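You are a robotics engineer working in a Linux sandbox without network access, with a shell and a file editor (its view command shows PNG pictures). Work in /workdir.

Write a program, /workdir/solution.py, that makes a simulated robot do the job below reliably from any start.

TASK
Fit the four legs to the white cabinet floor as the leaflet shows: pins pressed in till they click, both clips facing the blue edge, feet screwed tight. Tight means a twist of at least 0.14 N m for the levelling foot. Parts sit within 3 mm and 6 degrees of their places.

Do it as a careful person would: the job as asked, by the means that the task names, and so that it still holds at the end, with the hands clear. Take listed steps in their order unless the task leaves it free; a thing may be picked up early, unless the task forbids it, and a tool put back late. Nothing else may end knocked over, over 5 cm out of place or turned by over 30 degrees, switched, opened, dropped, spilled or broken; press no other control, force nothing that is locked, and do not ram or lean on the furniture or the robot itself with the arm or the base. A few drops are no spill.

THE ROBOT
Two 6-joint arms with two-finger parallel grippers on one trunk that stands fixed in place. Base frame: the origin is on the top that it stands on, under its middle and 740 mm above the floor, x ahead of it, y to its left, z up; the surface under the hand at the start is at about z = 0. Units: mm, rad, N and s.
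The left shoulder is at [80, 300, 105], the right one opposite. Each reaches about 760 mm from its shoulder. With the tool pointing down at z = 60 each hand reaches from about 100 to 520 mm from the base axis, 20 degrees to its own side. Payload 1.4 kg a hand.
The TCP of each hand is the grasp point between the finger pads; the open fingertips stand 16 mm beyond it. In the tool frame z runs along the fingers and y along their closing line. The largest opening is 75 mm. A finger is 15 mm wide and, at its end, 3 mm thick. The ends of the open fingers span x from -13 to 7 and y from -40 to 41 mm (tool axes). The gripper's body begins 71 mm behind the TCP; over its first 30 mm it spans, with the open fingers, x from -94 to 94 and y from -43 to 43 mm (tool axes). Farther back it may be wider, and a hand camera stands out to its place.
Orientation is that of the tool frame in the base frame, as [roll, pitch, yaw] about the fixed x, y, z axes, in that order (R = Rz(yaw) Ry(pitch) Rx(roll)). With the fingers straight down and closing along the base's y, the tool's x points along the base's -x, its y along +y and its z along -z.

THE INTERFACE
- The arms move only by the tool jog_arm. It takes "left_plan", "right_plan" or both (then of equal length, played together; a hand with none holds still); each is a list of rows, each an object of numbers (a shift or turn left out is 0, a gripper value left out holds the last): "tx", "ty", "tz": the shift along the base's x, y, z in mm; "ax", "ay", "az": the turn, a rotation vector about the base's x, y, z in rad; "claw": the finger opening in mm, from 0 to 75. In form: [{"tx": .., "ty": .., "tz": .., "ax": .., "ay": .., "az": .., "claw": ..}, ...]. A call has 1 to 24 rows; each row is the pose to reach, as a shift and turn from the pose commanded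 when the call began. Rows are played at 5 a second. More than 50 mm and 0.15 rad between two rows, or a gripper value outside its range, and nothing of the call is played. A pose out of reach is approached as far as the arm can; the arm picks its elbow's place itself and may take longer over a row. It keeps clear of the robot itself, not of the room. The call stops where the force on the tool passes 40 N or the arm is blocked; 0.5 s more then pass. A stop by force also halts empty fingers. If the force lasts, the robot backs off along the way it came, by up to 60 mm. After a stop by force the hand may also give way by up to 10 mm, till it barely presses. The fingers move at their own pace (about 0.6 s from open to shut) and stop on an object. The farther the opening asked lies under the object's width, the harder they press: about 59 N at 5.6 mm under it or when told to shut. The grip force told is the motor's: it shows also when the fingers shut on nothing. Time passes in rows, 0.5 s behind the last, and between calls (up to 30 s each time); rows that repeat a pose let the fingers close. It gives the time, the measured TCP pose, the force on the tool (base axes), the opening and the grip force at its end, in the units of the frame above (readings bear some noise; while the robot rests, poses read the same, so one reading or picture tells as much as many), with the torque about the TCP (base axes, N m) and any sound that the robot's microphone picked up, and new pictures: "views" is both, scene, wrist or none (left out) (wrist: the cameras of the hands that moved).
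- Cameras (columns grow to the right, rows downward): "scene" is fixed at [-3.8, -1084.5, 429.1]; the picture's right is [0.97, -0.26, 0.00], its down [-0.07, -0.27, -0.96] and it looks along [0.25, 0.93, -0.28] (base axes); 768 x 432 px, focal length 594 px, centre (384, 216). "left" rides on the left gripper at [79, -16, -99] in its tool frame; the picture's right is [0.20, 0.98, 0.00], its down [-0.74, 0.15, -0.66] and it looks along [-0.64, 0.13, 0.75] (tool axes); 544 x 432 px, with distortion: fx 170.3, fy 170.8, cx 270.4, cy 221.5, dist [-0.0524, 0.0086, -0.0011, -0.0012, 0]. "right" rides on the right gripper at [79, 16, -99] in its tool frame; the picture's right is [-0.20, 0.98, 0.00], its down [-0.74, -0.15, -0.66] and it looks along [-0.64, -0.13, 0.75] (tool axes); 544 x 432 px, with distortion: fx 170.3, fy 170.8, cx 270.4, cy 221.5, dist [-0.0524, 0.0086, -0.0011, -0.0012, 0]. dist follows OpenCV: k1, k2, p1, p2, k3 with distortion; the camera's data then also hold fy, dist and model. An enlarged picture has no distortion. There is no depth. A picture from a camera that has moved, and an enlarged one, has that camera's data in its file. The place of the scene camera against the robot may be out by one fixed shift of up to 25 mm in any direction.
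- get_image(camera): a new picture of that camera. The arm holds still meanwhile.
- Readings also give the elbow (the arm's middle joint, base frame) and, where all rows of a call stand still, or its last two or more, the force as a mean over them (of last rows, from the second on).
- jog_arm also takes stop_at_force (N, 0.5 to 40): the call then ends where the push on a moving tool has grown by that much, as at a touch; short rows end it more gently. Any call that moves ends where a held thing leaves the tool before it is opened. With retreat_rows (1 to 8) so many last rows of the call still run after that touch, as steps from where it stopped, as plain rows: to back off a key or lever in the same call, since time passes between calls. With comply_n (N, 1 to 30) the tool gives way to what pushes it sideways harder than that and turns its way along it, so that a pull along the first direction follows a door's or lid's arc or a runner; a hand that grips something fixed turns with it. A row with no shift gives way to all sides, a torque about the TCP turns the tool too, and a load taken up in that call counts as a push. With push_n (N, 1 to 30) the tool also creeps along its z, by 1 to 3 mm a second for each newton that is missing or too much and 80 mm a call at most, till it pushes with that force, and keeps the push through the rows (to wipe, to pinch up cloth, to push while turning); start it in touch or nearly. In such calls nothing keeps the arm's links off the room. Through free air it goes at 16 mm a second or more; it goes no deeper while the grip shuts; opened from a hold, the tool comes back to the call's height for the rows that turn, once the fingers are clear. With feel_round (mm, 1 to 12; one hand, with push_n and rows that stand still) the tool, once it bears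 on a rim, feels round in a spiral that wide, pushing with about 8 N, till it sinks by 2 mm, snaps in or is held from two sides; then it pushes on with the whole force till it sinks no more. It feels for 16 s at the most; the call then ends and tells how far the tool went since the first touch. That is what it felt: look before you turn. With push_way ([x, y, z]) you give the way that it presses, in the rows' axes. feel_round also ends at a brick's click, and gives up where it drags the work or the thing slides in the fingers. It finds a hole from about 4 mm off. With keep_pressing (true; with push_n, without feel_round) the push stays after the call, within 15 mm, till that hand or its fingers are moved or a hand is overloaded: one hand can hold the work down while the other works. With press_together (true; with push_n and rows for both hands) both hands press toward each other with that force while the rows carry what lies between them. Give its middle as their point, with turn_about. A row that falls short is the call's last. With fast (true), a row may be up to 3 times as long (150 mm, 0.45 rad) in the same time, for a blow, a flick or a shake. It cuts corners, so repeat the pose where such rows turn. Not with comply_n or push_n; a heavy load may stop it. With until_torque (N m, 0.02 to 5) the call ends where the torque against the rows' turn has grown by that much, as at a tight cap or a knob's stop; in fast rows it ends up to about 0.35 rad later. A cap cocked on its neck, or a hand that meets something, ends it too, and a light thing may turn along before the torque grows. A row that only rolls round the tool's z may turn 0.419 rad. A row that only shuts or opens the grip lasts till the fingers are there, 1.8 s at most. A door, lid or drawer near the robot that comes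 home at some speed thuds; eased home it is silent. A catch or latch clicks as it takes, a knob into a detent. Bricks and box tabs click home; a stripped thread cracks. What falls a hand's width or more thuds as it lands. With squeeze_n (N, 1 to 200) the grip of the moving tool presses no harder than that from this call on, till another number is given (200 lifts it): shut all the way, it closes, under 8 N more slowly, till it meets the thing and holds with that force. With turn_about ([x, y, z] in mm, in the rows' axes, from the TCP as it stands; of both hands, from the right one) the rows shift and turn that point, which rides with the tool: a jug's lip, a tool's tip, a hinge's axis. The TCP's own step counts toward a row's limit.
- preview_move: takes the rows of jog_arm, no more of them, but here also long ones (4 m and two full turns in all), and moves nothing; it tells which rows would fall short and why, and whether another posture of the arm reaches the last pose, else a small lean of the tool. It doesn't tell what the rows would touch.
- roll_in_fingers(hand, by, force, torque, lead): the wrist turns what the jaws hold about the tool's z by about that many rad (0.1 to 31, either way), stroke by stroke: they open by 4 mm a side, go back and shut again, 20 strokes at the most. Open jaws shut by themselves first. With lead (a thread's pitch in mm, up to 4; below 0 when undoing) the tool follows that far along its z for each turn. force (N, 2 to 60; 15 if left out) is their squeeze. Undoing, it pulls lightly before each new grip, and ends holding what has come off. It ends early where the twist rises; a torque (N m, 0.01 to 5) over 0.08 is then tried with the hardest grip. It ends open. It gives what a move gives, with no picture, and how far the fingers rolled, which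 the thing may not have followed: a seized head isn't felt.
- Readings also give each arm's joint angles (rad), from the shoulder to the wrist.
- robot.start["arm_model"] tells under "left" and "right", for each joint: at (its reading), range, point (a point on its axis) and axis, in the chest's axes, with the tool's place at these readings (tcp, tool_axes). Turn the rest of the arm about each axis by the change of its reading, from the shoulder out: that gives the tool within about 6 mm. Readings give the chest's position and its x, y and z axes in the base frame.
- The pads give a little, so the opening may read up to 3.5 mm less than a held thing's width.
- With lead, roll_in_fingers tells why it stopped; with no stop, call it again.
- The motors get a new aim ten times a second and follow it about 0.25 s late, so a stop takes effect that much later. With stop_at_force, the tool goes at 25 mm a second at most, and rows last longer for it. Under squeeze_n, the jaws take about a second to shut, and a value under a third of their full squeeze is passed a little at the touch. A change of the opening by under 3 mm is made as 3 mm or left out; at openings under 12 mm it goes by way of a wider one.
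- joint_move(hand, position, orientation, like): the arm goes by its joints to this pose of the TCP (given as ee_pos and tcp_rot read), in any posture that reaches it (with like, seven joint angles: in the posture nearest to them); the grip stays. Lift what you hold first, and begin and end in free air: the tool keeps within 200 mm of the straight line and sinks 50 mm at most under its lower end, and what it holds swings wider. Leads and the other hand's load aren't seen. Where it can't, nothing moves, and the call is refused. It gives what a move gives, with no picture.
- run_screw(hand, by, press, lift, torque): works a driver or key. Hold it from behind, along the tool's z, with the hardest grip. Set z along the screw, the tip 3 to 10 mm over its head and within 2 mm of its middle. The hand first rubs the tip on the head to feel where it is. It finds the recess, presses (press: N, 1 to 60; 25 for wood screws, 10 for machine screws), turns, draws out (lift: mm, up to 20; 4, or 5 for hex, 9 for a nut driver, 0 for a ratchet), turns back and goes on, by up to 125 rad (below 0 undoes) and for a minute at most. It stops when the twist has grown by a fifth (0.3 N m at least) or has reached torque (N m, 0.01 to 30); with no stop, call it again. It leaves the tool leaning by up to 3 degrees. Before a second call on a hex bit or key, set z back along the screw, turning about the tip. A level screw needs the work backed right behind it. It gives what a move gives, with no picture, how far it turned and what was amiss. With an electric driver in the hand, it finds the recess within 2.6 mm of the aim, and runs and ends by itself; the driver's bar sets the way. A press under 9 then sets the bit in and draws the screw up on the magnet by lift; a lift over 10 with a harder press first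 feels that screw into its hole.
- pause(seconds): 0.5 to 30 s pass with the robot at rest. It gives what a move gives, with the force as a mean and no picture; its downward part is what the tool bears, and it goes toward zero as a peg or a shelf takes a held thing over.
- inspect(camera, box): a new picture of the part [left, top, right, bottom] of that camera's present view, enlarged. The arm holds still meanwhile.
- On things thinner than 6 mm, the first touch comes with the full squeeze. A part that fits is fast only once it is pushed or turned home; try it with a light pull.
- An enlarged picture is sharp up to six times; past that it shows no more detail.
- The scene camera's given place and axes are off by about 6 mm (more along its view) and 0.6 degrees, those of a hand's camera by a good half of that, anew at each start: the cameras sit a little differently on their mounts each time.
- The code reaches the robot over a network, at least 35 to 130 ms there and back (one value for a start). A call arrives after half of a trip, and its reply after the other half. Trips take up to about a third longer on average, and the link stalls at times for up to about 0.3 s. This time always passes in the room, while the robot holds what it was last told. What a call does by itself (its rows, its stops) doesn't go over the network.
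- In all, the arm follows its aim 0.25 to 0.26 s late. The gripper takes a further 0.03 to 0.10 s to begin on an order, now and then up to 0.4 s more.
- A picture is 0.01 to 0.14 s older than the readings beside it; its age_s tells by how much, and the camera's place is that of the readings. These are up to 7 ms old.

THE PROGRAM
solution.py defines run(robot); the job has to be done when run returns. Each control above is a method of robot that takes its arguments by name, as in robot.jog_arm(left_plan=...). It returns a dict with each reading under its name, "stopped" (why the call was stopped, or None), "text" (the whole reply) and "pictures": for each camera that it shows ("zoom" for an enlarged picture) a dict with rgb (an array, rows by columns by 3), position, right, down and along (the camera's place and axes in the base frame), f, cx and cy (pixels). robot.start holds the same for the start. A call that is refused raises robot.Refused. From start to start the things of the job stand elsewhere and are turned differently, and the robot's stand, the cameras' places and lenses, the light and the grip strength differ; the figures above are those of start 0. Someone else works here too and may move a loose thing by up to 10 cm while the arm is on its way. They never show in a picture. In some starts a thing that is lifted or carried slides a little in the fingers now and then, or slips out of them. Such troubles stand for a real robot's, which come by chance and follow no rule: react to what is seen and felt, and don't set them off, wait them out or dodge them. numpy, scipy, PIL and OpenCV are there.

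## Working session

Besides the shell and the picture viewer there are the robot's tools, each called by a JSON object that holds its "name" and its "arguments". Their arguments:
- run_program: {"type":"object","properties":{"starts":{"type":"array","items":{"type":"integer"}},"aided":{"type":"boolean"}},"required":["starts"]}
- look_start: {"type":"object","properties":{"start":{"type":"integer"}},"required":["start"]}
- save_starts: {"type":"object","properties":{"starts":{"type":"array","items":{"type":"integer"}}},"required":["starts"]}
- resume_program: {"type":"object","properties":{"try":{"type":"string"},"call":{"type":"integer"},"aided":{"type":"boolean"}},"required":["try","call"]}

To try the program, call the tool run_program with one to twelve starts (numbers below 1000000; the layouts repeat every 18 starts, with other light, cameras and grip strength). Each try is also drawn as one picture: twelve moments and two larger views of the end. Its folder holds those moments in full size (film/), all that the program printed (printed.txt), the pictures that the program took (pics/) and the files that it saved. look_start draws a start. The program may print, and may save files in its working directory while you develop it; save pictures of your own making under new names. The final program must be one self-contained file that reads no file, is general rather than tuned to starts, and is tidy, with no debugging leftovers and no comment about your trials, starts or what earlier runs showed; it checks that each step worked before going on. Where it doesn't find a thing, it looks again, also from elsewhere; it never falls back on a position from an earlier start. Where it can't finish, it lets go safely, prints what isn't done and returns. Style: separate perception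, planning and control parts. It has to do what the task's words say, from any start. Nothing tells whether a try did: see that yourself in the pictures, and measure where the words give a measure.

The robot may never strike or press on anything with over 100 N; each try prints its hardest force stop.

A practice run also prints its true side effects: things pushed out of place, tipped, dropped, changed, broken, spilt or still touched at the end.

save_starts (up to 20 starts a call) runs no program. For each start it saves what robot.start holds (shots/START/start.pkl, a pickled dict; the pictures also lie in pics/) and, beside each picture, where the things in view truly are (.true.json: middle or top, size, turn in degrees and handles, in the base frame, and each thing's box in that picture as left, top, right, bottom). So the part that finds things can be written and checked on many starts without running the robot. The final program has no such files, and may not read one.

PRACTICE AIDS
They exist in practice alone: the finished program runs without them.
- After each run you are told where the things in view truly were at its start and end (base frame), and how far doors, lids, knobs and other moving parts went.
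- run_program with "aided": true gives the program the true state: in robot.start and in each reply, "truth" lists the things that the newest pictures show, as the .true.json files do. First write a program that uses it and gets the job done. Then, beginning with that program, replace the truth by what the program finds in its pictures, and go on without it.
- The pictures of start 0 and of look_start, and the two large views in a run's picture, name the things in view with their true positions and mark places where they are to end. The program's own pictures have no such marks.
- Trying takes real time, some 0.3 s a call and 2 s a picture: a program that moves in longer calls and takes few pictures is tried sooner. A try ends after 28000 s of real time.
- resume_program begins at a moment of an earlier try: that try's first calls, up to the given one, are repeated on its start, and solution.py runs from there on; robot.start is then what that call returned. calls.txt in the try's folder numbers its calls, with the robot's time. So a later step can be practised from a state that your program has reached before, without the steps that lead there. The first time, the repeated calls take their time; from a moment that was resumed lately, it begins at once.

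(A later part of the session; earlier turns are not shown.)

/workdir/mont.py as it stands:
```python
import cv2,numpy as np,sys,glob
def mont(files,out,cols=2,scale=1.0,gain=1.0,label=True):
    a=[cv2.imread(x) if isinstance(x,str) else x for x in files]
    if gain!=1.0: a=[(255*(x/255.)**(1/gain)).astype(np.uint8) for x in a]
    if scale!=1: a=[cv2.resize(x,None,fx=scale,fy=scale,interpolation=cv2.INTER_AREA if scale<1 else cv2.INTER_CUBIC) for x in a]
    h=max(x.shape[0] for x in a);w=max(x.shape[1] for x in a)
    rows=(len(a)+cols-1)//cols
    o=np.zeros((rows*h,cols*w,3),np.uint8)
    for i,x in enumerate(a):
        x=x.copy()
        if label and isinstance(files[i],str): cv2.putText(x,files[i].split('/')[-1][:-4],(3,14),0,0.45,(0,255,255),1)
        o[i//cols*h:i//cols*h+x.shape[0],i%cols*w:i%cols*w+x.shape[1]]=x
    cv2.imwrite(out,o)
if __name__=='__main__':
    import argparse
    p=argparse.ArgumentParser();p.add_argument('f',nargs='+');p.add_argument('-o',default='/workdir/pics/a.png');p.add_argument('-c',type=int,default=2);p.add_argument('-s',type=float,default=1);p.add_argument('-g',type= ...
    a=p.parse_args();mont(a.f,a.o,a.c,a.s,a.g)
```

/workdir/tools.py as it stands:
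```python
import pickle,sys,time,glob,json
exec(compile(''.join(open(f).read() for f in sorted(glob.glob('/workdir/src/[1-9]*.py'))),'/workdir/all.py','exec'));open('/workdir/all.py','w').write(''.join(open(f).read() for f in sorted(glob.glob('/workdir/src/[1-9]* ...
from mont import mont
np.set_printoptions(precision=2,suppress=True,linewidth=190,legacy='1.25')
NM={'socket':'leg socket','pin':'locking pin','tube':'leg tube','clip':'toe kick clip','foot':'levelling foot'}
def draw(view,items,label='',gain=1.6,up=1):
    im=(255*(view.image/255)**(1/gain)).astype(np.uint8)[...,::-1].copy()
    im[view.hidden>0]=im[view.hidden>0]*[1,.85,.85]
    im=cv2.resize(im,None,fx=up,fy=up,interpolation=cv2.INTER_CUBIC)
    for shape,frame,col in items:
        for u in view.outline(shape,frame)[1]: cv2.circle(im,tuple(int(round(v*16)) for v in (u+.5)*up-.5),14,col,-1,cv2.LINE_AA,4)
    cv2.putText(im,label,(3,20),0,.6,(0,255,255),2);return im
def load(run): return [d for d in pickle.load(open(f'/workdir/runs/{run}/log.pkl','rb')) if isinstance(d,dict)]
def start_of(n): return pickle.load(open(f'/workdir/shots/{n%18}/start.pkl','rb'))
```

```bash
cd /workdir && cut -c1-230 runs/011_start10/out.txt; echo; cut -c1-230 runs/014_start10/out.txt
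```

```text
unreachable [397.09 296.32 149.37]
  board True [11.31 -1.27  3.74 -7.57 11.14 -3.83] 0.28 0.12 276 276
  board True [-3.55  3.36  0.02 -0.06 -1.27  0.45] 0.24 0.14 189 189
  board True [-1.42  0.72  1.73  1.65  0.72  1.69] 0.19 0.12 266 267
  board True [ 0.97  0.66 -0.19 -0.23 -0.81  0.81] 0.22 0.12 215 215
  board True [ 1.49  0.08 -0.43  0.07 -0.55 -0.36] 0.29 0.11 151 151
   fit table [204.99 567.63   0.66] [  0.38   0.18 -15.  ] sup 0.70 n 465 [-0.01  2.63  0.66  1.39  0.45 -0.  ]
  settle 1 [-0.18 -0.06 -0.11 -0.3  -0.4  -1.06]
grip t 20.7 p [204.79 567.4   34.82] tilt [-0.08  0.12 59.81] F [0.3 1.  0.5] T [-0.03 -0.02 -0.04] gap 42.2 55.5 {}
lift t 21.7 p [205.62 567.63  59.05] tilt [-0.27  0.48 59.91] F [-1.9 -3.2 -1.4] T [ 0.02 -0.03 -0.01] gap 42.2 56.5 {}
   G [-0.16 -0.04 34.23]
   fit held [237.23 455.09  34.78] [  0.36  -0.51 -54.67] sup 0.70 n 367 [-0.34  0.05  0.88 -1.24 -0.69 -0.  ]
   G [ 0.14  0.12 33.34]
   fit target [210.17 443.42   2.27] [ 0.06 -0.07  4.  ] sup 0.81 n 39 [-0.1  -0.51  2.27  0.21 -0.24  0.  ]
  settle 3 [-0.47 -0.45 -0.65 -0.01  0.53 -0.18]
near t 31.0 p [210.06 443.01  55.97] tilt [-0.09  0.5  19.94] F [-0.9 -0.6 -0.7] T [ 0.   -0.01 -0.04] gap 42.2 56.1 {}
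 push6 t 32.1 p [212.58 446.26  50.99] tilt [ 0.09  0.02 19.96] F [0.7 0.4 3.8] T [-0.02  0.04  0.  ] gap 42.2 56.3 {}
     part at [ 2.22  2.95 15.37]
 push12 t 33.3 p [212.39 446.44  50.48] tilt [ 0.08  0.01 19.96] F [ 1.5  1.3 11.4] T [-0.04 -0.05 -0.02] gap 42.2 56.4 {}
     part at [ 2.04  3.13 14.86]
   truth socket ([212.0, 445.0, 35.0], 0, -145.0, [18.0, 53.0]) board [300.0, 365.0, 9.0] -86.0
relax t 34.9 p [212.4  446.44  50.58] tilt [ 0.1  -0.1  19.96] F [ 1.9  0.3 11.3] T [-0.12 -0.02  0.02] gap 42.2 56.1 {}
open t 35.7 p [212.   445.96  44.13] tilt [-0.1   0.39 19.94] F [0.8 1.  1.9] T [-0.05  0.05 -0.01] gap 56.1 0.0 {}
up t 36.7 p [211.35 444.6   73.21] tilt [-0.18  0.66 19.93] F [ 0.6  0.4 -2.9] T [ 0.03 -0.07 -0.01] gap 56.1 0.0 {}
   truth socket ([210.0, 444.0, 25.0], 0, -141.0, [7.0, 42.0]) board [300.0, 365.0, 9.0] -86.0
   fit table [191.97 182.96   5.5 ] [-0.58  0.07 -0.  ] sup 0.54 n 103 [-3.03 -1.04  0.5  -2.03  0.25 -0.  ]
  settle 2 [-0.46  0.38 -0.46  1.03  0.71 -0.03]
grip t 43.6 p [191.79 183.39  49.53] tilt [  0.27   0.23 -10.01] F [ 0.4  0.1 -0.3] T [ 0.01  0.01 -0.01] gap 15.0 56.2 {}
lift t 44.6 p [189.85 183.6   78.87] tilt [  0.2   -0.   -10.13] F [ 0.1  0.5 -1.5] T [-0.01 -0.01 -0.02] gap 15.0 56.2 {}
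   G [-0.71 -0.49 44.04]
   fit held [210.   444.74  39.47] [ 0.14  0.52 29.91] sup 0.80 n 79 [-0.92  0.22  0.19  1.64  3.09  0.01]
   G [ 0.08  0.03 43.85]
   fit target [210.6  445.33   6.4 ] [0.24 0.01 4.  ] sup 0.68 n 375 [ 0.32  1.4  -0.6   0.84  0.08  0.  ]
  settle 3 [ 1.45  1.3   0.16 -0.33 -1.87 -0.48]
near t 53.2 p [211.87 446.46  69.41] tilt [-0.02 -0.89 19.76] F [3.4 1.6 0.7] T [0.05 0.07 0.08] gap 15.0 56.2 {}
 push5 t 54.4 p [210.33 445.35  63.87] tilt [-0.12 -0.74 19.75] F [ 0.7 -0.8  2.2] T [0.02 0.02 0.02] gap 15.0 56.1 {}
     part at [ 0.22  0.03 13.62]
 push10 t 55.5 p [210.29 445.01  59.94] tilt [-0.02 -0.95 19.59] F [2.3 1.3 7.2] T [-0.04  0.08 -0.05] gap 15.0 55.9 {}
     part at [ 0.33 -0.21  9.7 ]
 push15 t 56.7 p [209.8  445.2   57.11] tilt [-0.02 -1.01 19.65] F [ 1.3  0.4 12.3] T [-0.09  0.05 -0.02] gap 15.0 56.0 {}
     part at [-0.12 -0.01  6.87]
 push20 t 58.0 p [209.49 444.9   55.51] tilt [ 0.26 -1.19 19.72] F [-2.5 -1.3 16. ] T [-0.11 -0.07 -0.05] gap 15.0 56.0 {}
     part at [-0.34 -0.08  5.27]
 push25 t 59.1 p [209.99 444.73  51.61] tilt [ 0.15 -1.21 19.77] F [ 1.   0.6 21.9] T [-0.21  0.12 -0.05] gap 15.0 56.6 {'heard': 'snap'}
     part at [ 0.19 -0.33  1.37]
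 push30 t 60.3 p [208.6  444.03  50.01] tilt [ 0.1  -0.93 19.76] F [-1.1 -1.4 27.6] T [-0.31  0.17  0.01] gap 15.0 55.7 {}
     part at [-1.4  -1.11 -0.23]
   truth pin ([210.0, 444.0, 31.0], 1, -60.0, [9.0, 53.0]) board [301.0, 366.0, 9.0] -86.0
 push1 t 61.9 p [209.7  445.15  52.52] tilt [ 0.25 -1.07 19.88] F [-1.8 -1.   6.7] T [-0.07  0.16 -0.01] gap 15.0 56.1 {}
open t 62.9 p [210.22 445.43  50.44] tilt [-0.07 -0.6  19.86] F [-0.3  0.   3.3] T [-0.03  0.09 -0.02] gap 20.7 0.1 {}
up t 63.8 p [211.21 445.72  81.59] tilt [-0.13 -0.56 19.92] F [3.3 1.5 0.4] T [0.04 0.05 0.07] gap 20.7 0.1 {}
   truth pin ([211.0, 445.0, 31.0], 1, -60.0, [9.0, 53.0]) board [301.0, 366.0, 9.0] -86.0
   fit table [372.17 541.23   1.28] [ 0.34 -0.21 -2.  ] sup 0.67 n 261 [ 2.17  0.23  1.28  1.17 -0.76 -0.  ]
  settle 2 [-0.63 -0.76  0.35  0.24 -0.49  0.26]
grip t 71.1 p [372.25 541.57  67.67] tilt [ 0.16 -0.48 20.14] F [-1.1 -1.3  0.8] T [ 0.02  0.02 -0.01] gap 30.6 56.6 {}
lift t 71.8 p [371.86 540.07  94.9 ] tilt [-0.06 -0.01 19.67] F [-6.9 -5.1 -3.5] T [ 0.04 -0.03 -0.02] gap 30.6 56.3 {}
   G [-0.67  0.48 65.07]
unreachable [371.86 540.07 135.  ]
   fit held [208.39 443.81  64.9 ] [-0.19  0.33 -2.12] sup 0.79 n 203 [-2.15 -1.09 -1.7  -0.77  1.77 -0.01]
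   G [ 1.72  0.2  66.77]
   fit target [212.52 445.89   5.91] [ 0.07 -0.17  4.  ] sup 0.66 n 290 [ 2.25  1.95 -1.09  0.28 -0.6   0.  ]
  settle 3 [ 1.09  0.53 -0.43  0.59 -0.22  0.67]
near t 80.0 p [214.79 446.87 121.26] tilt [ 0.04 -0.51 20.15] F [3.1 1.8 1.4] T [0.02 0.06 0.06] gap 30.6 56.2 {}
 push5 t 81.1 p [215.05 446.36 113.97] tilt [ 0.1  -0.5  20.03] F [ 0.2  0.6 -0.3] T [0.02 0.02 0.  ] gap 30.6 56.3 {}
     part at [ 1.4   0.28 41.27]
 push10 t 82.3 p [213.78 445.2  103.24] tilt [ 0.07 -0.39 19.97] F [-0.3  0.7  0.4] T [-0.01  0.01  0.  ] gap 30.6 56.0 {}
     part at [ 0.01 -0.92 30.54]
 push15 t 83.5 p [213.77 445.11  89.19] tilt [ 0.1  -0.56 19.98] F [0.2 0.7 5.9] T [-0.08  0.11 -0.05] gap 30.6 55.8 {}
     part at [ 0.18 -0.95 16.5 ]
 push20 t 84.6 p [213.22 444.82  88.62] tilt [ 0.44 -0.78 19.93] F [ 1.4  2.1 16.6] T [-0.31  0.19 -0.03] gap 30.6 56.1 {}
     part at [-0.18 -0.81 15.93]
 push25 t 85.8 p [212.8  444.66  88.31] tilt [ 0.72 -1.08 20.  ] F [ 2.7  2.1 22.5] T [-0.36  0.27 -0.02] gap 30.6 56.4 {}
     part at [-0.32 -0.59 15.61]
 push30 t 87.0 p [210.8  443.44  86.76] tilt [ 0.79 -1.12 20.01] F [ 0.6  1.  26.7] T [-0.45  0.3   0.01] gap 30.6 55.8 {}
     part at [-2.28 -1.72 14.06]
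   truth tube ([211.0, 444.0, 63.0], 1, -92.0, [23.0, 104.0]) board [301.0, 366.0, 9.0] -86.0
relax t 88.6 p [210.8  443.44  86.76] tilt [ 0.79 -1.12 20.01] F [ 0.4  0.3 26.1] T [-0.5   0.31  0.01] gap 30.6 55.7 {}
open t 89.5 p [211.93 443.09  59.76] tilt [-0.03  0.23 19.95] F [-0.5  0.4  0.6] T [-0.02  0.06  0.01] gap 44.5 0.0 {}
up t 90.7 p [214.22 445.24 128.52] tilt [ 0.32 -0.21 20.19] F [-2.4 -1.9 -3. ] T [ 0.07 -0.03 -0.02] gap 44.5 0.1 {}
   truth tube ([211.0, 445.0, 63.0], 0, -92.0, [23.0, 103.0]) board [301.0, 366.0, 9.0] -86.0

   fit table [266.86 141.83   0.46] [-0.56  0.38  2.21] sup 0.72 n 220 [-0.14 -1.27  0.46 -1.96  1.29  0.75]
  settle 2 [ 0.88 -0.61  0.06 -0.26  0.11 -1.14]
grip t 100.0 p [268.01 141.65  19.26] tilt [-0.02 -0.08 -0.39] F [-0.6  1.1  0. ] T [-0.05 -0.01  0.  ] gap 38.8 55.9 {}
lift t 100.8 p [266.38 143.21  47.52] tilt [0.21 0.3  0.2 ] F [-2.5  1.3 -2.7] T [-0.06 -0.06  0.  ] gap 38.8 55.9 {}
   G [ 0.87  0.63 18.61]
   fit held [247.12 442.29 114.8 ] [-0.24  0.23  3.55] sup 0.72 n 184 [-1.   -0.61  0.15  0.4  -0.45 -1.56]
   G [ 1.89  0.05 18.46]
   fit target [212.01 445.12  23.11] [0.17 0.28 4.  ] sup 0.85 n 247 [0.73 0.19 0.11 0.56 1.01 0.  ]
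down t 107.7 p [213.77 445.07 131.47] tilt [ 0.25 -0.27  1.93] F [2.1 0.1 0.1] T [-0.05  0.03  0.  ] gap 38.8 56.1 {}
     part at [-0.04  0.02 89.89]
down t 108.5 p [213.69 445.32 128.66] tilt [ 0.24 -0.27  1.93] F [0.  0.7 0.8] T [-0.01 -0.02 -0.02] gap 38.8 55.9 {}
     part at [-0.12  0.27 87.09]
down t 109.2 p [214.08 445.65 124.63] tilt [ 0.47 -0.27  1.82] F [ 0.8  0.2 -0.1] T [-0.03 -0.02 -0.04] gap 38.8 56.0 {}
     part at [ 0.27  0.68 83.06]
down t 110.0 p [213.   444.57 121.73] tilt [ 0.3  -0.04  1.86] F [0.8 1.3 0.4] T [-0.06 -0.01 -0.02] gap 38.8 56.3 {}
     part at [-0.89 -0.46 80.17]
down t 110.8 p [214.17 444.99 118.76] tilt [ 0.54 -0.21  1.87] F [ 0.2 -0.4  0. ] T [-0.04  0.01 -0.02] gap 38.8 56.1 {}
     part at [ 0.33  0.03 77.19]
down t 111.5 p [213.26 445.02 116.96] tilt [ 0.36 -0.15  1.93] F [1.  1.1 0.7] T [-0.02  0.    0.  ] gap 38.8 55.8 {}
     part at [-0.59  0.01 75.39]
down t 112.3 p [213.95 445.29 115.62] tilt [ 0.48 -0.32  1.99] F [1.2 0.9 1. ] T [-0.06 -0.01  0.  ] gap 38.8 55.9 {}
     part at [ 0.16  0.31 74.04]
down t 113.2 p [214.46 445.24 101.28] tilt [ 0.59 -0.54  1.95] F [0.1 0.  1.2] T [-0.05  0.05 -0.02] gap 38.8 55.4 {}
     part at [ 0.73  0.3  59.7 ]
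down t 114.4 p [214.26 444.73  81.97] tilt [ 0.25 -0.04  2.03] F [ 0.3 -0.3  1.1] T [-0.03 -0.02  0.01] gap 38.8 56.0 {}
     part at [ 0.38 -0.33 40.4 ]
down t 115.4 p [213.92 445.79  66.48] tilt [ 0.29 -0.04  2.15] F [0.8 0.2 0.7] T [-0.05  0.02  0.04] gap 38.8 56.0 {}
     part at [ 0.04  0.75 24.91]
down t 116.1 p [214.16 444.75  60.67] tilt [ 0.47 -0.15  1.87] F [1.6 1.3 2.7] T [-0.07  0.01 -0.03] gap 38.8 55.9 {}
     part at [ 0.31 -0.23 19.1 ]
down t 116.9 p [214.06 445.04  60.24] tilt [ 0.58 -0.15  1.87] F [1.3 1.  8.4] T [-0.04 -0.04  0.  ] gap 38.8 55.9 {}
     part at [ 0.21  0.09 18.67]
   truth clip ([206.0, 444.0, 49.0], 0, -86.0, [42.0, 56.0]) board [301.0, 366.0, 9.0] -86.0
 push10 t 118.1 p [213.14 445.47  59.87] tilt [ 0.64 -0.31  2.  ] F [ 2.  -0.9  8.8] T [0.   0.11 0.04] gap 38.8 55.9 {}
     part at [-0.66  0.54 18.29]
 push20 t 119.3 p [213.25 445.2   59.26] tilt [ 0.86 -0.32  1.82] F [ 1.7  1.4 18. ] T [-0.36  0.11  0.03] gap 38.8 55.6 {}
     part at [-0.55  0.35 17.69]
 push1 t 121.2 p [213.13 445.4   60.13] tilt [ 0.98 -0.42  1.95] F [-0.1 -1.2  4.4] T [-0.11  0.09  0.04] gap 38.8 56.6 {}
open t 122.2 p [212.68 445.4   58.27] tilt [0.57 0.08 1.86] F [1.1 0.2 1.8] T [-0.07  0.08  0.06] gap 54.7 0.1 {}
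up t 123.4 p [213.69 445.4  128.54] tilt [0.48 0.14 1.97] F [ 1.  -0.7 -2.5] T [ 0.03 -0.03  0.  ] gap 54.7 0.1 {}
   truth clip ([206.0, 444.0, 49.0], 0, -86.0, [42.0, 56.0]) board [301.0, 366.0, 9.0] -86.0
   fit table [339.61 158.86   0.44] [ -0.42   0.23 -11.  ] sup 0.80 n 160 [-2.39 -1.14  0.44 -1.38  0.92 -0.  ]
  settle 2 [ 0.65 -0.33  0.06 -0.53 -0.38  0.29]
grip t 131.7 p [339.81 157.98  37.37] tilt [ -0.01  -0.16 -19.98] F [-1.3  0.8  1.2] T [ 0.01 -0.03 -0.01] gap 48.3 55.9 {}
lift t 132.6 p [339.84 158.32  65.98] tilt [  0.04   0.18 -19.97] F [-0.7 -0.4 -1.5] T [-0.02 -0.07 -0.02] gap 48.3 55.3 {}
   G [ 0.83  0.16 37.62]
   fit held [237.03 453.5  116.46] [-0.46  0.13 28.64] sup 0.93 n 142 [-0.15 -0.52  1.26 -0.51 -0.35 -0.  ]
   G [ 1.14 -0.28 36.35]
   fit target [211.96 444.88  22.96] [0.11 0.32 4.  ] sup 0.70 n 273 [ 0.69 -0.05 -0.04  0.35  1.13  0.  ]
down t 139.5 p [213.66 445.4  148.82] tilt [ 0.81 -0.42 19.87] F [1.9 2.  2.2] T [-0.04  0.06 -0.03] gap 48.3 55.8 {}
     part at [ 0.9   0.42 89.5 ]
down t 140.4 p [212.3  445.74 145.74] tilt [ 0.77 -0.26 19.86] F [2.1 2.3 1.1] T [-0.05  0.01  0.  ] gap 48.3 56.1 {}
     part at [-0.56  0.72 86.41]
down t 141.1 p [212.5  444.89 142.88] tilt [ 0.64 -0.16 19.97] F [2.  1.4 0.9] T [-0.03  0.02  0.03] gap 48.3 56.2 {}
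     part at [-0.4  -0.22 83.56]
down t 141.9 p [212.03 445.23 139.42] tilt [ 0.56 -0.06 19.96] F [-1.  -1.4 -0.6] T [-0.07  0.05  0.05] gap 48.3 55.8 {}
     part at [-0.93  0.06 80.1 ]
down t 142.7 p [213.69 445.61 136.98] tilt [ 0.72 -0.26 19.86] F [-0.4 -0.3  0.9] T [-0.04  0.02 -0.02] gap 48.3 55.6 {}
     part at [ 0.84  0.56 77.66]
down t 143.4 p [212.99 445.04 133.01] tilt [ 0.57 -0.06 19.85] F [0.3 0.1 0.2] T [-0.05  0.02 -0.06] gap 48.3 55.4 {}
     part at [ 0.03 -0.12 73.69]
down t 144.2 p [212.64 445.33 133.03] tilt [ 0.55 -0.01 19.85] F [ 0.1 -0.3 -0.6] T [0.   0.03 0.02] gap 48.3 56.3 {}
     part at [-0.35  0.14 73.72]
 push6 t 145.8 p [212.33 445.36 124.77] tilt [ 0.7  -0.28 19.74] F [1.8 0.  7.1] T [-0.04  0.06 -0.02] gap 48.3 56.0 {}
     part at [-0.52  0.3  65.45]
   truth foot ([211.0, 444.0, 107.0], 0, -60.0, [88.0, 127.0]) board [301.0, 366.0, 9.0] -86.0
roll t 213.5 p [215.42 444.36 120.31] tilt [  0.14   1.23 -85.21] F [-0.3 -0.4  0.3] T [0.01 0.02 0.01] gap 74.8 0.1 {'fingers rolled': 2.164, 'strokes': 4}
time_s: 213.5
left_ee_pos: [213.9, 452.7, 125.7]
left_tcp_rot: [3.102, -0.051, 1.67]
left_contact_force: [-0.3, -0.4, 0.3]
left_mean force: [-0.35, 0.45, -0.1]
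left_wrist_torque: [0.01, 0.02, 0.01]
left_finger_gap: 74.8
left_finger_force: 0.1
left_joint angles: [-0.579, -0.365, 0.0, 2.131, 1.316, 1.
   truth foot ([211.0, 445.0, 107.0], 0, 177.0, [88.0, 126.0]) board [301.0, 366.0, 9.0] -86.0
   truth tube ([211.0, 445.0, 63.0], 0, -167.0, [23.0, 103.0]) board [301.0, 366.0, 9.0] -86.0
   truth clip ([206.0, 444.0, 49.0], 0, -88.0, [42.0, 56.0]) board [301.0, 366.0, 9.0] -86.0
roll t 275.8 p [219.83 440.62 117.27] tilt [  0.62   2.23 -87.71] F [0.5 0.2 0.9] T [0.   0.04 0.04] gap 74.5 0.0 {'fingers rolled': 0.052, 'strokes': 3}
time_s: 275.8
left_ee_pos: [218.6, 448.5, 122.6]
left_tcp_rot: [3.108, -0.067, 1.627]
left_contact_force: [0.5, 0.2, 0.9]
left_mean force: [-0.07, 0.43, 0.8]
left_wrist_torque: [0.0, 0.04, 0.04]
left_finger_gap: 74.5
left_finger_force: 0.0
left_joint angles: [-0.539, -0.367, 0.0, 2.147, 1.302, 1.614
   truth foot ([211.0, 444.0, 107.0], 0, 175.0, [88.0, 126.0]) board [301.0, 366.0, 9.0] -86.0
   truth tube ([211.0, 444.0, 63.0], 0, -169.0, [23.0, 103.0]) board [301.0, 366.0, 9.0] -86.0
   truth clip ([206.0, 444.0, 49.0], 0, -85.0, [42.0, 56.0]) board [301.0, 366.0, 9.0] -86.0
roll t 340.0 p [220.43 440.   115.33] tilt [  1.06   2.81 -86.75] F [ 0.7  0.3 -0.2] T [-0.02  0.    0.01] gap 74.8 0.2 {'fingers rolled': 0.105, 'strokes': 3}
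time_s: 340.0
left_ee_pos: [219.3, 447.7, 120.6]
left_tcp_rot: [3.108, -0.077, 1.644]
left_contact_force: [0.7, 0.3, -0.2]
left_mean force: [0.62, -0.09, 0.23]
left_wrist_torque: [-0.02, 0.0, 0.01]
left_finger_gap: 74.8
left_finger_force: 0.2
left_joint angles: [-0.524, -0.367, 0.0, 2.157, 1.288, 1.
   truth foot ([211.0, 445.0, 107.0], 0, 169.0, [88.0, 126.0]) board [301.0, 366.0, 9.0] -86.0
   truth tube ([211.0, 445.0, 63.0], 0, -176.0, [23.0, 103.0]) board [301.0, 366.0, 9.0] -86.0
   truth clip ([206.0, 444.0, 49.0], 0, -86.0, [42.0, 56.0]) board [301.0, 366.0, 9.0] -86.0
roll t 404.0 p [224.83 435.86 127.72] tilt [  1.54   4.06 -90.93] F [-1.   0.   0.5] T [ 0.   -0.04 -0.03] gap 74.8 0.1 {'fingers rolled': 0.052, 'strokes': 3}
time_s: 404.0
left_ee_pos: [224.0, 442.8, 133.0]
left_tcp_rot: [3.119, -0.096, 1.571]
left_contact_force: [-1.0, 0.0, 0.5]
left_mean force: [-0.21, 0.53, 0.17]
left_wrist_torque: [0.0, -0.04, -0.03]
left_finger_gap: 74.8
left_finger_force: 0.1
left_joint angles: [-0.478, -0.374, 0.0, 2.115, 1.333, 1
   truth foot ([211.0, 444.0, 107.0], 0, 169.0, [88.0, 126.0]) board [301.0, 366.0, 9.0] -86.0
   truth tube ([210.0, 444.0, 63.0], 0, -176.0, [23.0, 103.0]) board [301.0, 366.0, 9.0] -86.0
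   truth clip ([206.0, 444.0, 49.0], 0, -86.0, [42.0, 56.0]) board [301.0, 366.0, 9.0] -86.0
```

```bash
cd /workdir && sed -n '/^def run/,$p' runs/018_start10/solution.py; cut -c1-250 runs/018_start10/out.txt; cat an8.py
```

```text
def run(robot):
    H,st=resume(robot);h=np.array([211.9,444.9,0])
    def at(yaw,z): return pose(hand_axes(np.radians(yaw)),[h[0],h[1],z])
    def yaw(): return np.degrees(yaw_of(H.pose@pose(TOOL_DOWN)))
    try:
        for n,deep,side in ((25,0,0),(30,8,0),(25,0,12),(25,0,20),(15,0,20)):
            push(H,1,6);release(H,62);H.line(at(yaw(),118));twist(H,h,(110-yaw())/2);twist(H,h,110-yaw());H.settle(at(110,117),.5,3);H.play(np.zeros((1,6)),claw=0);push(H,n,8)
            if deep: H.play(np.array([[0,0,-deep,0,0,0]]))
            if side: H.play(np.array([[side*.7*k,side*.7*k,0,0,0,0] for k in (.3,.6,1)]))
            watch(H,h,f'grip {n} {deep} {side}')
            for u in (.34,.28,.22,.18,.14,.1):
                twist(H,H.pose[:3,3],-20,until_torque=u);s=H.r['stopped'];H.r['stopped']=s and s[:70];watch(H,h,f'  u {u}')
                if s: break
                twist(H,H.pose[:3,3],2)
            if side and not s: H.play(np.array([[-side*.7,-side*.7,0,0,0,0]]))
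    finally: save()
 push1 t 516.6 p [211.73 448.03  92.39] tilt [  0.75   1.76 -65.71] F [-2.9 -2.9  7.3] T [-0.02 -0.03  0.05] gap 46.9 55.5 {}
open t 517.6 p [211.54 447.88  87.87] tilt [  0.03   2.07 -65.81] F [ 0.2 -1.3  1.9] T [0.   0.08 0.07] gap 61.9 0.0 {}
  settle 2 [-0.48 -1.05 -0.49 -0.29  0.17 -0.29]
 push25 t 530.8 p [209.71 441.6  115.25] tilt [ -0.53  -1.97 109.65] F [-2.1  1.3 24.2] T [-0.21  0.52 -0.04] gap 47.9 55.5 {}
grip 25 0 0 yaw 110 p [209.71 441.6  115.25] F [-2.1  1.3 24.2] Tz -0.04 foot 33 z[78.0, 119.0] c99.0 t2 tube -9 z[23.0, 104.0] c63.0 t2 socket 14 clip 70 board -86.0  
  u 0.34 yaw 91 p [209.48 441.29 114.24] F [-1.3 -1.8 21.3] Tz 0.16 foot 14 z[78.0, 119.0] c99.0 t2 tube -27 z[23.0, 104.0] c63.0 t2 socket 4 clip 60 board -86.0  
  u 0.28 yaw 73 p [209.57 441.27 114.85] F [-0.9  0.8 24.2] Tz 0.21 foot -4 z[78.0, 119.0] c99.0 t2 tube -45 z[23.0, 104.0] c63.0 t2 socket 3 clip 60 board -86.0  
  u 0.22 yaw 55 p [208.9  441.68 114.73] F [-0.1  0.5 22.6] Tz 0.14 foot -22 z[78.0, 119.0] c99.0 t2 tube -61 z[23.0, 104.0] c63.0 t2 socket 3 clip 59 board -86.0  
  u 0.18 yaw 37 p [208.43 442.45 114.6 ] F [-1.3 -0.3 21.4] Tz 0.24 foot -40 z[78.0, 119.0] c99.0 t2 tube -79 z[23.0, 104.0] c63.0 t2 socket 1 clip 57 board -86.0  
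  u 0.14 yaw 22 p [207.34 442.38 117.78] F [-0.9 -0.4 -0.1] Tz -0.04 foot -55 z[80.0, 120.0] c100.0 t1 tube -95 z[24.0, 105.0] c64.0 t1 socket -2 clip 54 board -86.0  stopped in row 3 (left hand): the torque grew by the amount asked; the
 push1 t 543.5 p [208.05 443.1  116.21] tilt [ 1.13 -1.12 21.9 ] F [0.2 0.  3.9] T [-0.02  0.06 -0.01] gap 47.9 56.4 {}
open t 544.5 p [208.14 442.99 116.01] tilt [ 1.12 -1.06 21.9 ] F [0.2 0.4 1.7] T [0.03 0.03 0.03] gap 61.9 0.0 {}
  settle 2 [-0.45  0.14  0.24 -0.12  0.21 -0.3 ]
 push30 t 555.1 p [208.24 441.28 113.11] tilt [ -0.06  -1.56 109.87] F [-0.8  1.  27.3] T [-0.3   0.57 -0.03] gap 49.0 56.2 {}
grip 30 8 0 yaw 110 p [207.98 440.78 111.91] F [-4.4  4.2 32.1] Tz -0.1 foot -55 z[78.0, 119.0] c99.0 t3 tube -95 z[22.0, 104.0] c63.0 t3 socket -2 clip 54 board -86.0  
  u 0.34 yaw 92 p [207.99 441.2  111.75] F [-2.7  2.6 32.6] Tz 0.18 foot -73 z[78.0, 120.0] c99.0 t3 tube -105 z[22.0, 104.0] c63.0 t3 socket -4 clip 53 board -86.0  
  u 0.28 yaw 74 p [207.4  441.57 111.71] F [-0.5  0.2 32.5] Tz 0.26 foot -91 z[77.0, 120.0] c99.0 t3 tube -123 z[22.0, 105.0] c63.0 t3 socket -15 clip 42 board -86.0  
  u 0.22 yaw 59 p [208.46 441.6  118.22] F [-0.2  0.5  2.3] Tz 0.04 foot -106 z[79.0, 121.0] c100.0 t3 tube -137 z[24.0, 105.0] c64.0 t3 socket -17 clip 40 board -86.0  stopped in row 3 (left hand): the torque grew by the amount asked; the
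 push1 t 564.1 p [208.47 441.78 117.3 ] tilt [ 0.52 -3.25 59.22] F [-0.3 -0.8  3.1] T [0.   0.   0.01] gap 49.0 55.8 {}
open t 565.1 p [207.81 441.06 113.88] tilt [ 0.34 -2.74 59.06] F [0.5 1.2 1.2] T [-0.03  0.01  0.04] gap 61.9 0.1 {}
  settle 2 [ 0.18  0.25  0.31 -0.01 -0.57  0.51]
 push25 t 574.5 p [209.92 442.69 115.27] tilt [ -0.19  -2.01 110.15] F [-2.   0.9 25. ] T [-0.25  0.52 -0.04] gap 49.0 56.3 {}
grip 25 0 12 yaw 110 p [212.25 444.36 113.88] F [-4.  -0.8 22.4] Tz -0.08 foot -106 z[79.0, 118.0] c98.0 t1 tube -138 z[23.0, 103.0] c63.0 t1 socket -17 clip 41 board -86.0  
  u 0.34 yaw 92 p [212.33 444.82 114.86] F [-1.8  1.4 23.9] Tz 0.11 foot -124 z[79.0, 118.0] c98.0 t1 tube -156 z[23.0, 103.0] c63.0 t0 socket -29 clip 29 board -86.0  
  u 0.28 yaw 74 p [212.51 445.14 115.14] F [ 0.8  0.1 23.6] Tz 0.21 foot -142 z[79.0, 118.0] c98.0 t0 tube -174 z[23.0, 103.0] c63.0 t0 socket -37 clip 21 board -86.0  
  u 0.22 yaw 56 p [212.79 444.84 114.85] F [-1.8  0.6 21.7] Tz 0.11 foot -160 z[79.0, 118.0] c98.0 t0 tube 168 z[23.0, 103.0] c63.0 t0 socket -37 clip 21 board -86.0  
  u 0.18 yaw 38 p [212.61 445.34 114.91] F [ 2.   0.4 23.3] Tz 0.13 foot -178 z[79.0, 118.0] c98.0 t0 tube 150 z[23.0, 103.0] c63.0 t0 socket -37 clip 21 board -86.0  
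  u 0.14 yaw 20 p [212.14 445.74 114.79] F [ 0.7 -0.8 22.9] Tz 0.22 foot 164 z[79.0, 118.0] c98.0 t0 tube 132 z[23.0, 103.0] c63.0 t0 socket -39 clip 19 board -86.0  
  u 0.1 yaw 17 p [211.3  444.43 118.4 ] F [-0.7  0.  -0.1] Tz -0.06 foot 161 z[81.0, 120.0] c100.0 t0 tube 129 z[25.0, 105.0] c65.0 t0 socket -38 clip 20 board -86.0  stopped in row 3 (left hand): the torque grew by the amount asked; the
 push1 t 590.5 p [211.98 444.62 116.5 ] tilt [ 0.31 -0.21 16.76] F [0.2 0.  3.1] T [-0.02  0.04  0.02] gap 49.0 55.6 {}
open t 591.5 p [210.54 443.67 114.88] tilt [-0.03  0.02 16.75] F [-0.3 -0.5  1.2] T [-0.01  0.06  0.03] gap 61.9 0.0 {}
  settle 2 [ 0.05 -1.02 -0.25  0.11  0.36 -0.31]
 push25 t 602.1 p [209.47 441.22 115.16] tilt [  0.01  -2.31 109.96] F [-2.1  1.4 23.9] T [-0.29  0.47  0.01] gap 47.9 56.4 {}
grip 25 0 20 yaw 110 p [214.15 444.54 113.22] F [-7.  -1.6 18.8] Tz 0.02 foot 161 z[79.0, 118.0] c98.0 t1 tube 129 z[23.0, 103.0] c63.0 t1 socket -38 clip 19 board -86.0  
  u 0.34 yaw 91 p [214.18 446.19 114.88] F [-3.5 -0.2 20.6] Tz 0.1 foot 142 z[79.0, 118.0] c98.0 t1 tube 110 z[23.0, 103.0] c63.0 t1 socket -41 clip 16 board -86.0  
  u 0.28 yaw 73 p [213.75 446.32 115.01] F [-2.7 -0.8 18.9] Tz 0.06 foot 124 z[79.0, 118.0] c98.0 t1 tube 92 z[23.0, 104.0] c63.0 t1 socket -41 clip 16 board -86.0  
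  u 0.22 yaw 55 p [213.69 446.14 114.67] F [-2.5 -1.5 20.3] Tz 0.11 foot 106 z[79.0, 118.0] c98.0 t1 tube 74 z[23.0, 103.0] c63.0 t1 socket -41 clip 16 board -86.0  
  u 0.18 yaw 37 p [213.49 446.4  114.67] F [-0.8 -2.2 18.6] Tz 0.07 foot 88 z[79.0, 118.0] c98.0 t1 tube 56 z[23.0, 103.0] c63.0 t1 socket -48 clip 9 board -86.0  
  u 0.14 yaw 21 p [211.39 445.11 117.89] F [-0.9 -0.3  0.5] Tz 0.0 foot 72 z[80.0, 120.0] c100.0 t1 tube 40 z[24.0, 105.0] c65.0 t1 socket -49 clip 8 board -86.0  stopped in row 3 (left hand): the torque grew by the amount asked; the
 push1 t 616.3 p [212.39 445.51 116.43] tilt [-0.01  1.49 21.28] F [-0.5  0.2  3.1] T [ 0.   -0.07 -0.01] gap 47.9 55.4 {}
open t 617.3 p [212.19 445.61 116.43] tilt [-0.02  1.48 21.1 ] F [ 0.   0.3 -0.3] T [-0.04  0.01  0.  ] gap 61.9 0.1 {}
  settle 2 [-0.19 -0.17  0.08  0.57 -0.29  0.88]
 push15 t 627.2 p [210.78 442.74 116.07] tilt [ -0.01  -1.56 110.27] F [-0.2  1.8 16.7] T [-0.15  0.34 -0.01] gap 49.0 55.5 {}
grip 15 0 20 yaw 110 p [215.23 445.7  116.1 ] F [-5.2 -1.8 14. ] Tz -0.02 foot 72 z[78.0, 119.0] c99.0 t2 tube 40 z[23.0, 104.0] c63.0 t2 socket -49 clip 8 board -86.0  
  u 0.34 yaw 91 p [214.79 446.97 116.14] F [-5.4 -1.2 14.1] Tz 0.05 foot 53 z[78.0, 119.0] c99.0 t2 tube 21 z[23.0, 104.0] c63.0 t2 socket -59 clip -1 board -86.0  
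  u 0.28 yaw 73 p [214.56 447.6  116.14] F [-3.6 -2.4 10.4] Tz 0.13 foot 34 z[79.0, 119.0] c99.0 t2 tube 3 z[23.0, 104.0] c63.0 t2 socket -59 clip -2 board -86.0  
  u 0.22 yaw 55 p [214.75 447.07 115.9 ] F [-2.1 -1.6 10.5] Tz 0.05 foot 17 z[78.0, 119.0] c99.0 t2 tube -15 z[23.0, 104.0] c63.0 t2 socket -61 clip -3 board -86.0  
  u 0.18 yaw 37 p [214.72 447.47 115.81] F [-2.1 -0.6 11.7] Tz 0.04 foot -1 z[78.0, 119.0] c99.0 t2 tube -32 z[23.0, 104.0] c63.0 t2 socket -63 clip -5 board -86.0  
  u 0.14 yaw 19 p [214.03 447.22 115.74] F [-2.1 -2.7 11. ] Tz 0.06 foot -18 z[78.0, 119.0] c99.0 t2 tube -50 z[23.0, 104.0] c63.0 t2 socket -65 clip -7 board -86.0  
  u 0.1 yaw 2 p [213.45 447.71 115.53] F [-2.  -4.7 10.2] Tz 0.18 foot -36 z[78.0, 119.0] c99.0 t2 tube -68 z[23.0, 104.0] c63.0 t2 socket -65 clip -8 board -86.0  
from tools import *
D=pickle.load(open('runs/019_start10/log.pkl','rb'));s0=pickle.load(open('shots/10/start.pkl','rb'))
k=Kinematics(s0,'left');k.set_errors(np.zeros(22))
X=[];Y=[]
for i,d in enumerate(D):
    qc=k.solve(d['C'])[0][0];qa=k.solve(d['reading'])[0][0]
    p,a=k.joint_lines(k.links(qa));J=np.c_[np.cross(a,d['reading'][:3,3]-p)/1000,a]
    tau=-J@np.r_[d['F'],d['T']];X.append(qc-qa);Y.append(tau)
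    if i<36 or i>72: print(i,'cmd-act',difference(d['C'],d['reading']),'F',d['F'],'dq',np.degrees(qc-qa),'tau',tau,d['stopped'] or '')
X=np.array(X);Y=np.array(Y)
for j in range(6):
    A=np.c_[X[:,j],np.ones(len(X))];c=np.linalg.lstsq(A,Y[:,j],rcond=None)[0];c2=np.linalg.lstsq(np.c_[Y[:,j],np.ones(len(X))],X[:,j],rcond=None)[0];print(j,c,1/c2[0],(A@c-Y[:,j]).std(),Y[:,j].std())
```

```bash
cd /workdir && python - <<'E'
from tools import *
for n in range(18):
    T={}
    for f in glob.glob(f'shots/{n}/pics/*.true.json'):
        for x in json.load(open(f))['things']: T[x['name'],tuple(x['centre'])]=x
    s=f'{n:2d} '
    for nm in ['cabinet floor']+list(NM.values()):
        s+=nm.split()[-1]+' '+' '.join('%d,%d'%k[1][:2] for k in T if k[0]==nm)+' | '
    print(s)
print(set(k[0] for k in T))
print(start_of(0)['arm_model']['left']['range'])
E
cat runs/018_start10/calls.txt | tail -5; cat runs/020_start17/printed.txt
```

```text
 0 floor 307,57 | socket 287,235 292,356 | pin 195,-116 195,-162 195,-208 195,-254 | tube 371,272 362,368 430,234 423,324 | clip 258,-152 253,-272 | foot 346,-141 346,-265 422,-142 | 
 1 floor 262,300 | socket 55,469 135,561 226,510 | pin 145,134 145,88 145,42 | tube 303,545 321,601 315,491 445,613 | clip 212,120 217,34 | foot 303,120 301,-2 373,118 | 
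 2 floor 292,420 | socket 59,483 43,568 246,626 177,704 | pin 145,234 145,188 | tube 315,611 447,671 388,597 352,735 | clip 204,227 218,160 | foot 302,239 296,158 386,221 | 
 3 floor 315,376 | socket 120,520 293,563 302,656 | pin 195,184 195,138 195,92 | tube 373,572 376,638 430,564 497,670 | clip 285,158 268,28 | foot 359,185 343,28 436,144 | 
 4 floor 296,358 | socket 101,461 132,628 238,560 256,645 | pin 195,184 195,138 195,92 | tube 368,578 367,671 447,550 440,617 | clip 272,177 270,85 | foot 356,169 342,63 | 
 5 floor 273,64 | socket 181,268 208,358 301,266 298,348 | pin  | tube 383,278 379,338 444,282 435,371 | clip 272,-148 318,-274 | foot 359,-126 348,-198 454,-151 452,-238 | 
 6 floor 316,366 | socket 96,473 114,611 | pin 195,184 195,138 195,92 195,46 | tube 351,552 358,615 433,584 416,673 | clip 263,139 254,62 | foot 356,146 338,56 425,177 | 
 7 floor 316,260 | socket 143,445 221,500 292,470 291,560 | pin 195,84 | tube 380,450 372,539 436,445 544,467 | clip 256,-56 | foot 345,77 348,-18 422,-14 | 
 8 floor 313,369 | socket 91,520 108,600 | pin 195,184 195,138 195,92 195,46 | tube 366,569 378,651 484,563 563,578 | clip 276,189 275,44 | foot 356,155 356,53 425,154 | 
 9 floor 316,162 | socket 150,371 156,459 290,367 247,438 | pin 195,-16 195,-62 195,-108 | tube 372,372 366,463 452,368 445,468 | clip 265,-35 260,-143 | foot 343,-44 346,-124 | 
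10 floor 300,365 | socket 100,457 118,608 205,565 283,557 | pin 195,184 195,138 195,92 | tube 370,541 385,632 429,556 445,639 | clip 264,143 259,52 | foot 342,160 351,65 | 
11 floor 316,367 | socket 99,484 178,665 262,576 303,656 | pin 195,184 195,138 195,92 | tube 357,570 370,662 471,564 549,579 | clip 295,167 264,32 | foot 365,173 341,77 | 
12 floor 286,256 | socket 170,450 99,451 251,449 261,541 | pin 195,84 195,38 195,-8 | tube 352,497 492,447 433,429 567,469 | clip 274,71 267,-61 | foot 359,66 344,-26 | 
13 floor 288,58 | socket 216,262 206,353 289,250 282,356 | pin 195,-116 | tube 354,266 367,330 443,240 440,301 | clip 277,-143 257,-241 | foot 359,-155 344,-244 444,-157 419,-269 | 
14 floor 287,259 | socket 171,465 86,463 269,469 232,564 | pin 195,84 195,38 195,-8 | tube 358,462 380,561 433,453 521,524 | clip 279,41 257,-53 | foot 357,47 341,-59 | 
15 floor 310,263 | socket 222,475 104,451 310,462 288,557 | pin 195,84 195,38 195,-8 | tube 371,461 390,535 442,491 481,572 | clip 276,72 264,-48 | foot 349,48 347,-66 | 
16 floor 305,68 | socket 287,266 295,342 | pin 195,-116 195,-162 195,-208 195,-254 | tube 361,292 501,221 443,280 528,327 | clip 256,-144 276,-248 | foot 346,-155 348,-273 432,-125 | 
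17 floor 283,308 | socket 45,454 96,567 192,603 | pin 145,134 145,88 145,42 | tube 308,528 312,601 385,515 397,598 | clip 222,129 225,44 | foot 312,99 312,-14 440,100 | 
{'cabinet floor', 'leg tube', 'levelling foot', 'locking pin', 'leg socket', 'toe kick clip'}
[[-2.58309, 3.01942], [-1.53589, 2.05949], [0.0, 0.0], [0.03491, 3.05433], [-1.53589, 1.53589], [0.03491, 3.10669], [-2.05949, 2.05949]]
596 640.3 s jog_arm
597 642.0 s jog_arm
598 642.0 s inspect
599 642.8 s jog_arm
600 643.5 s jog_arm
```

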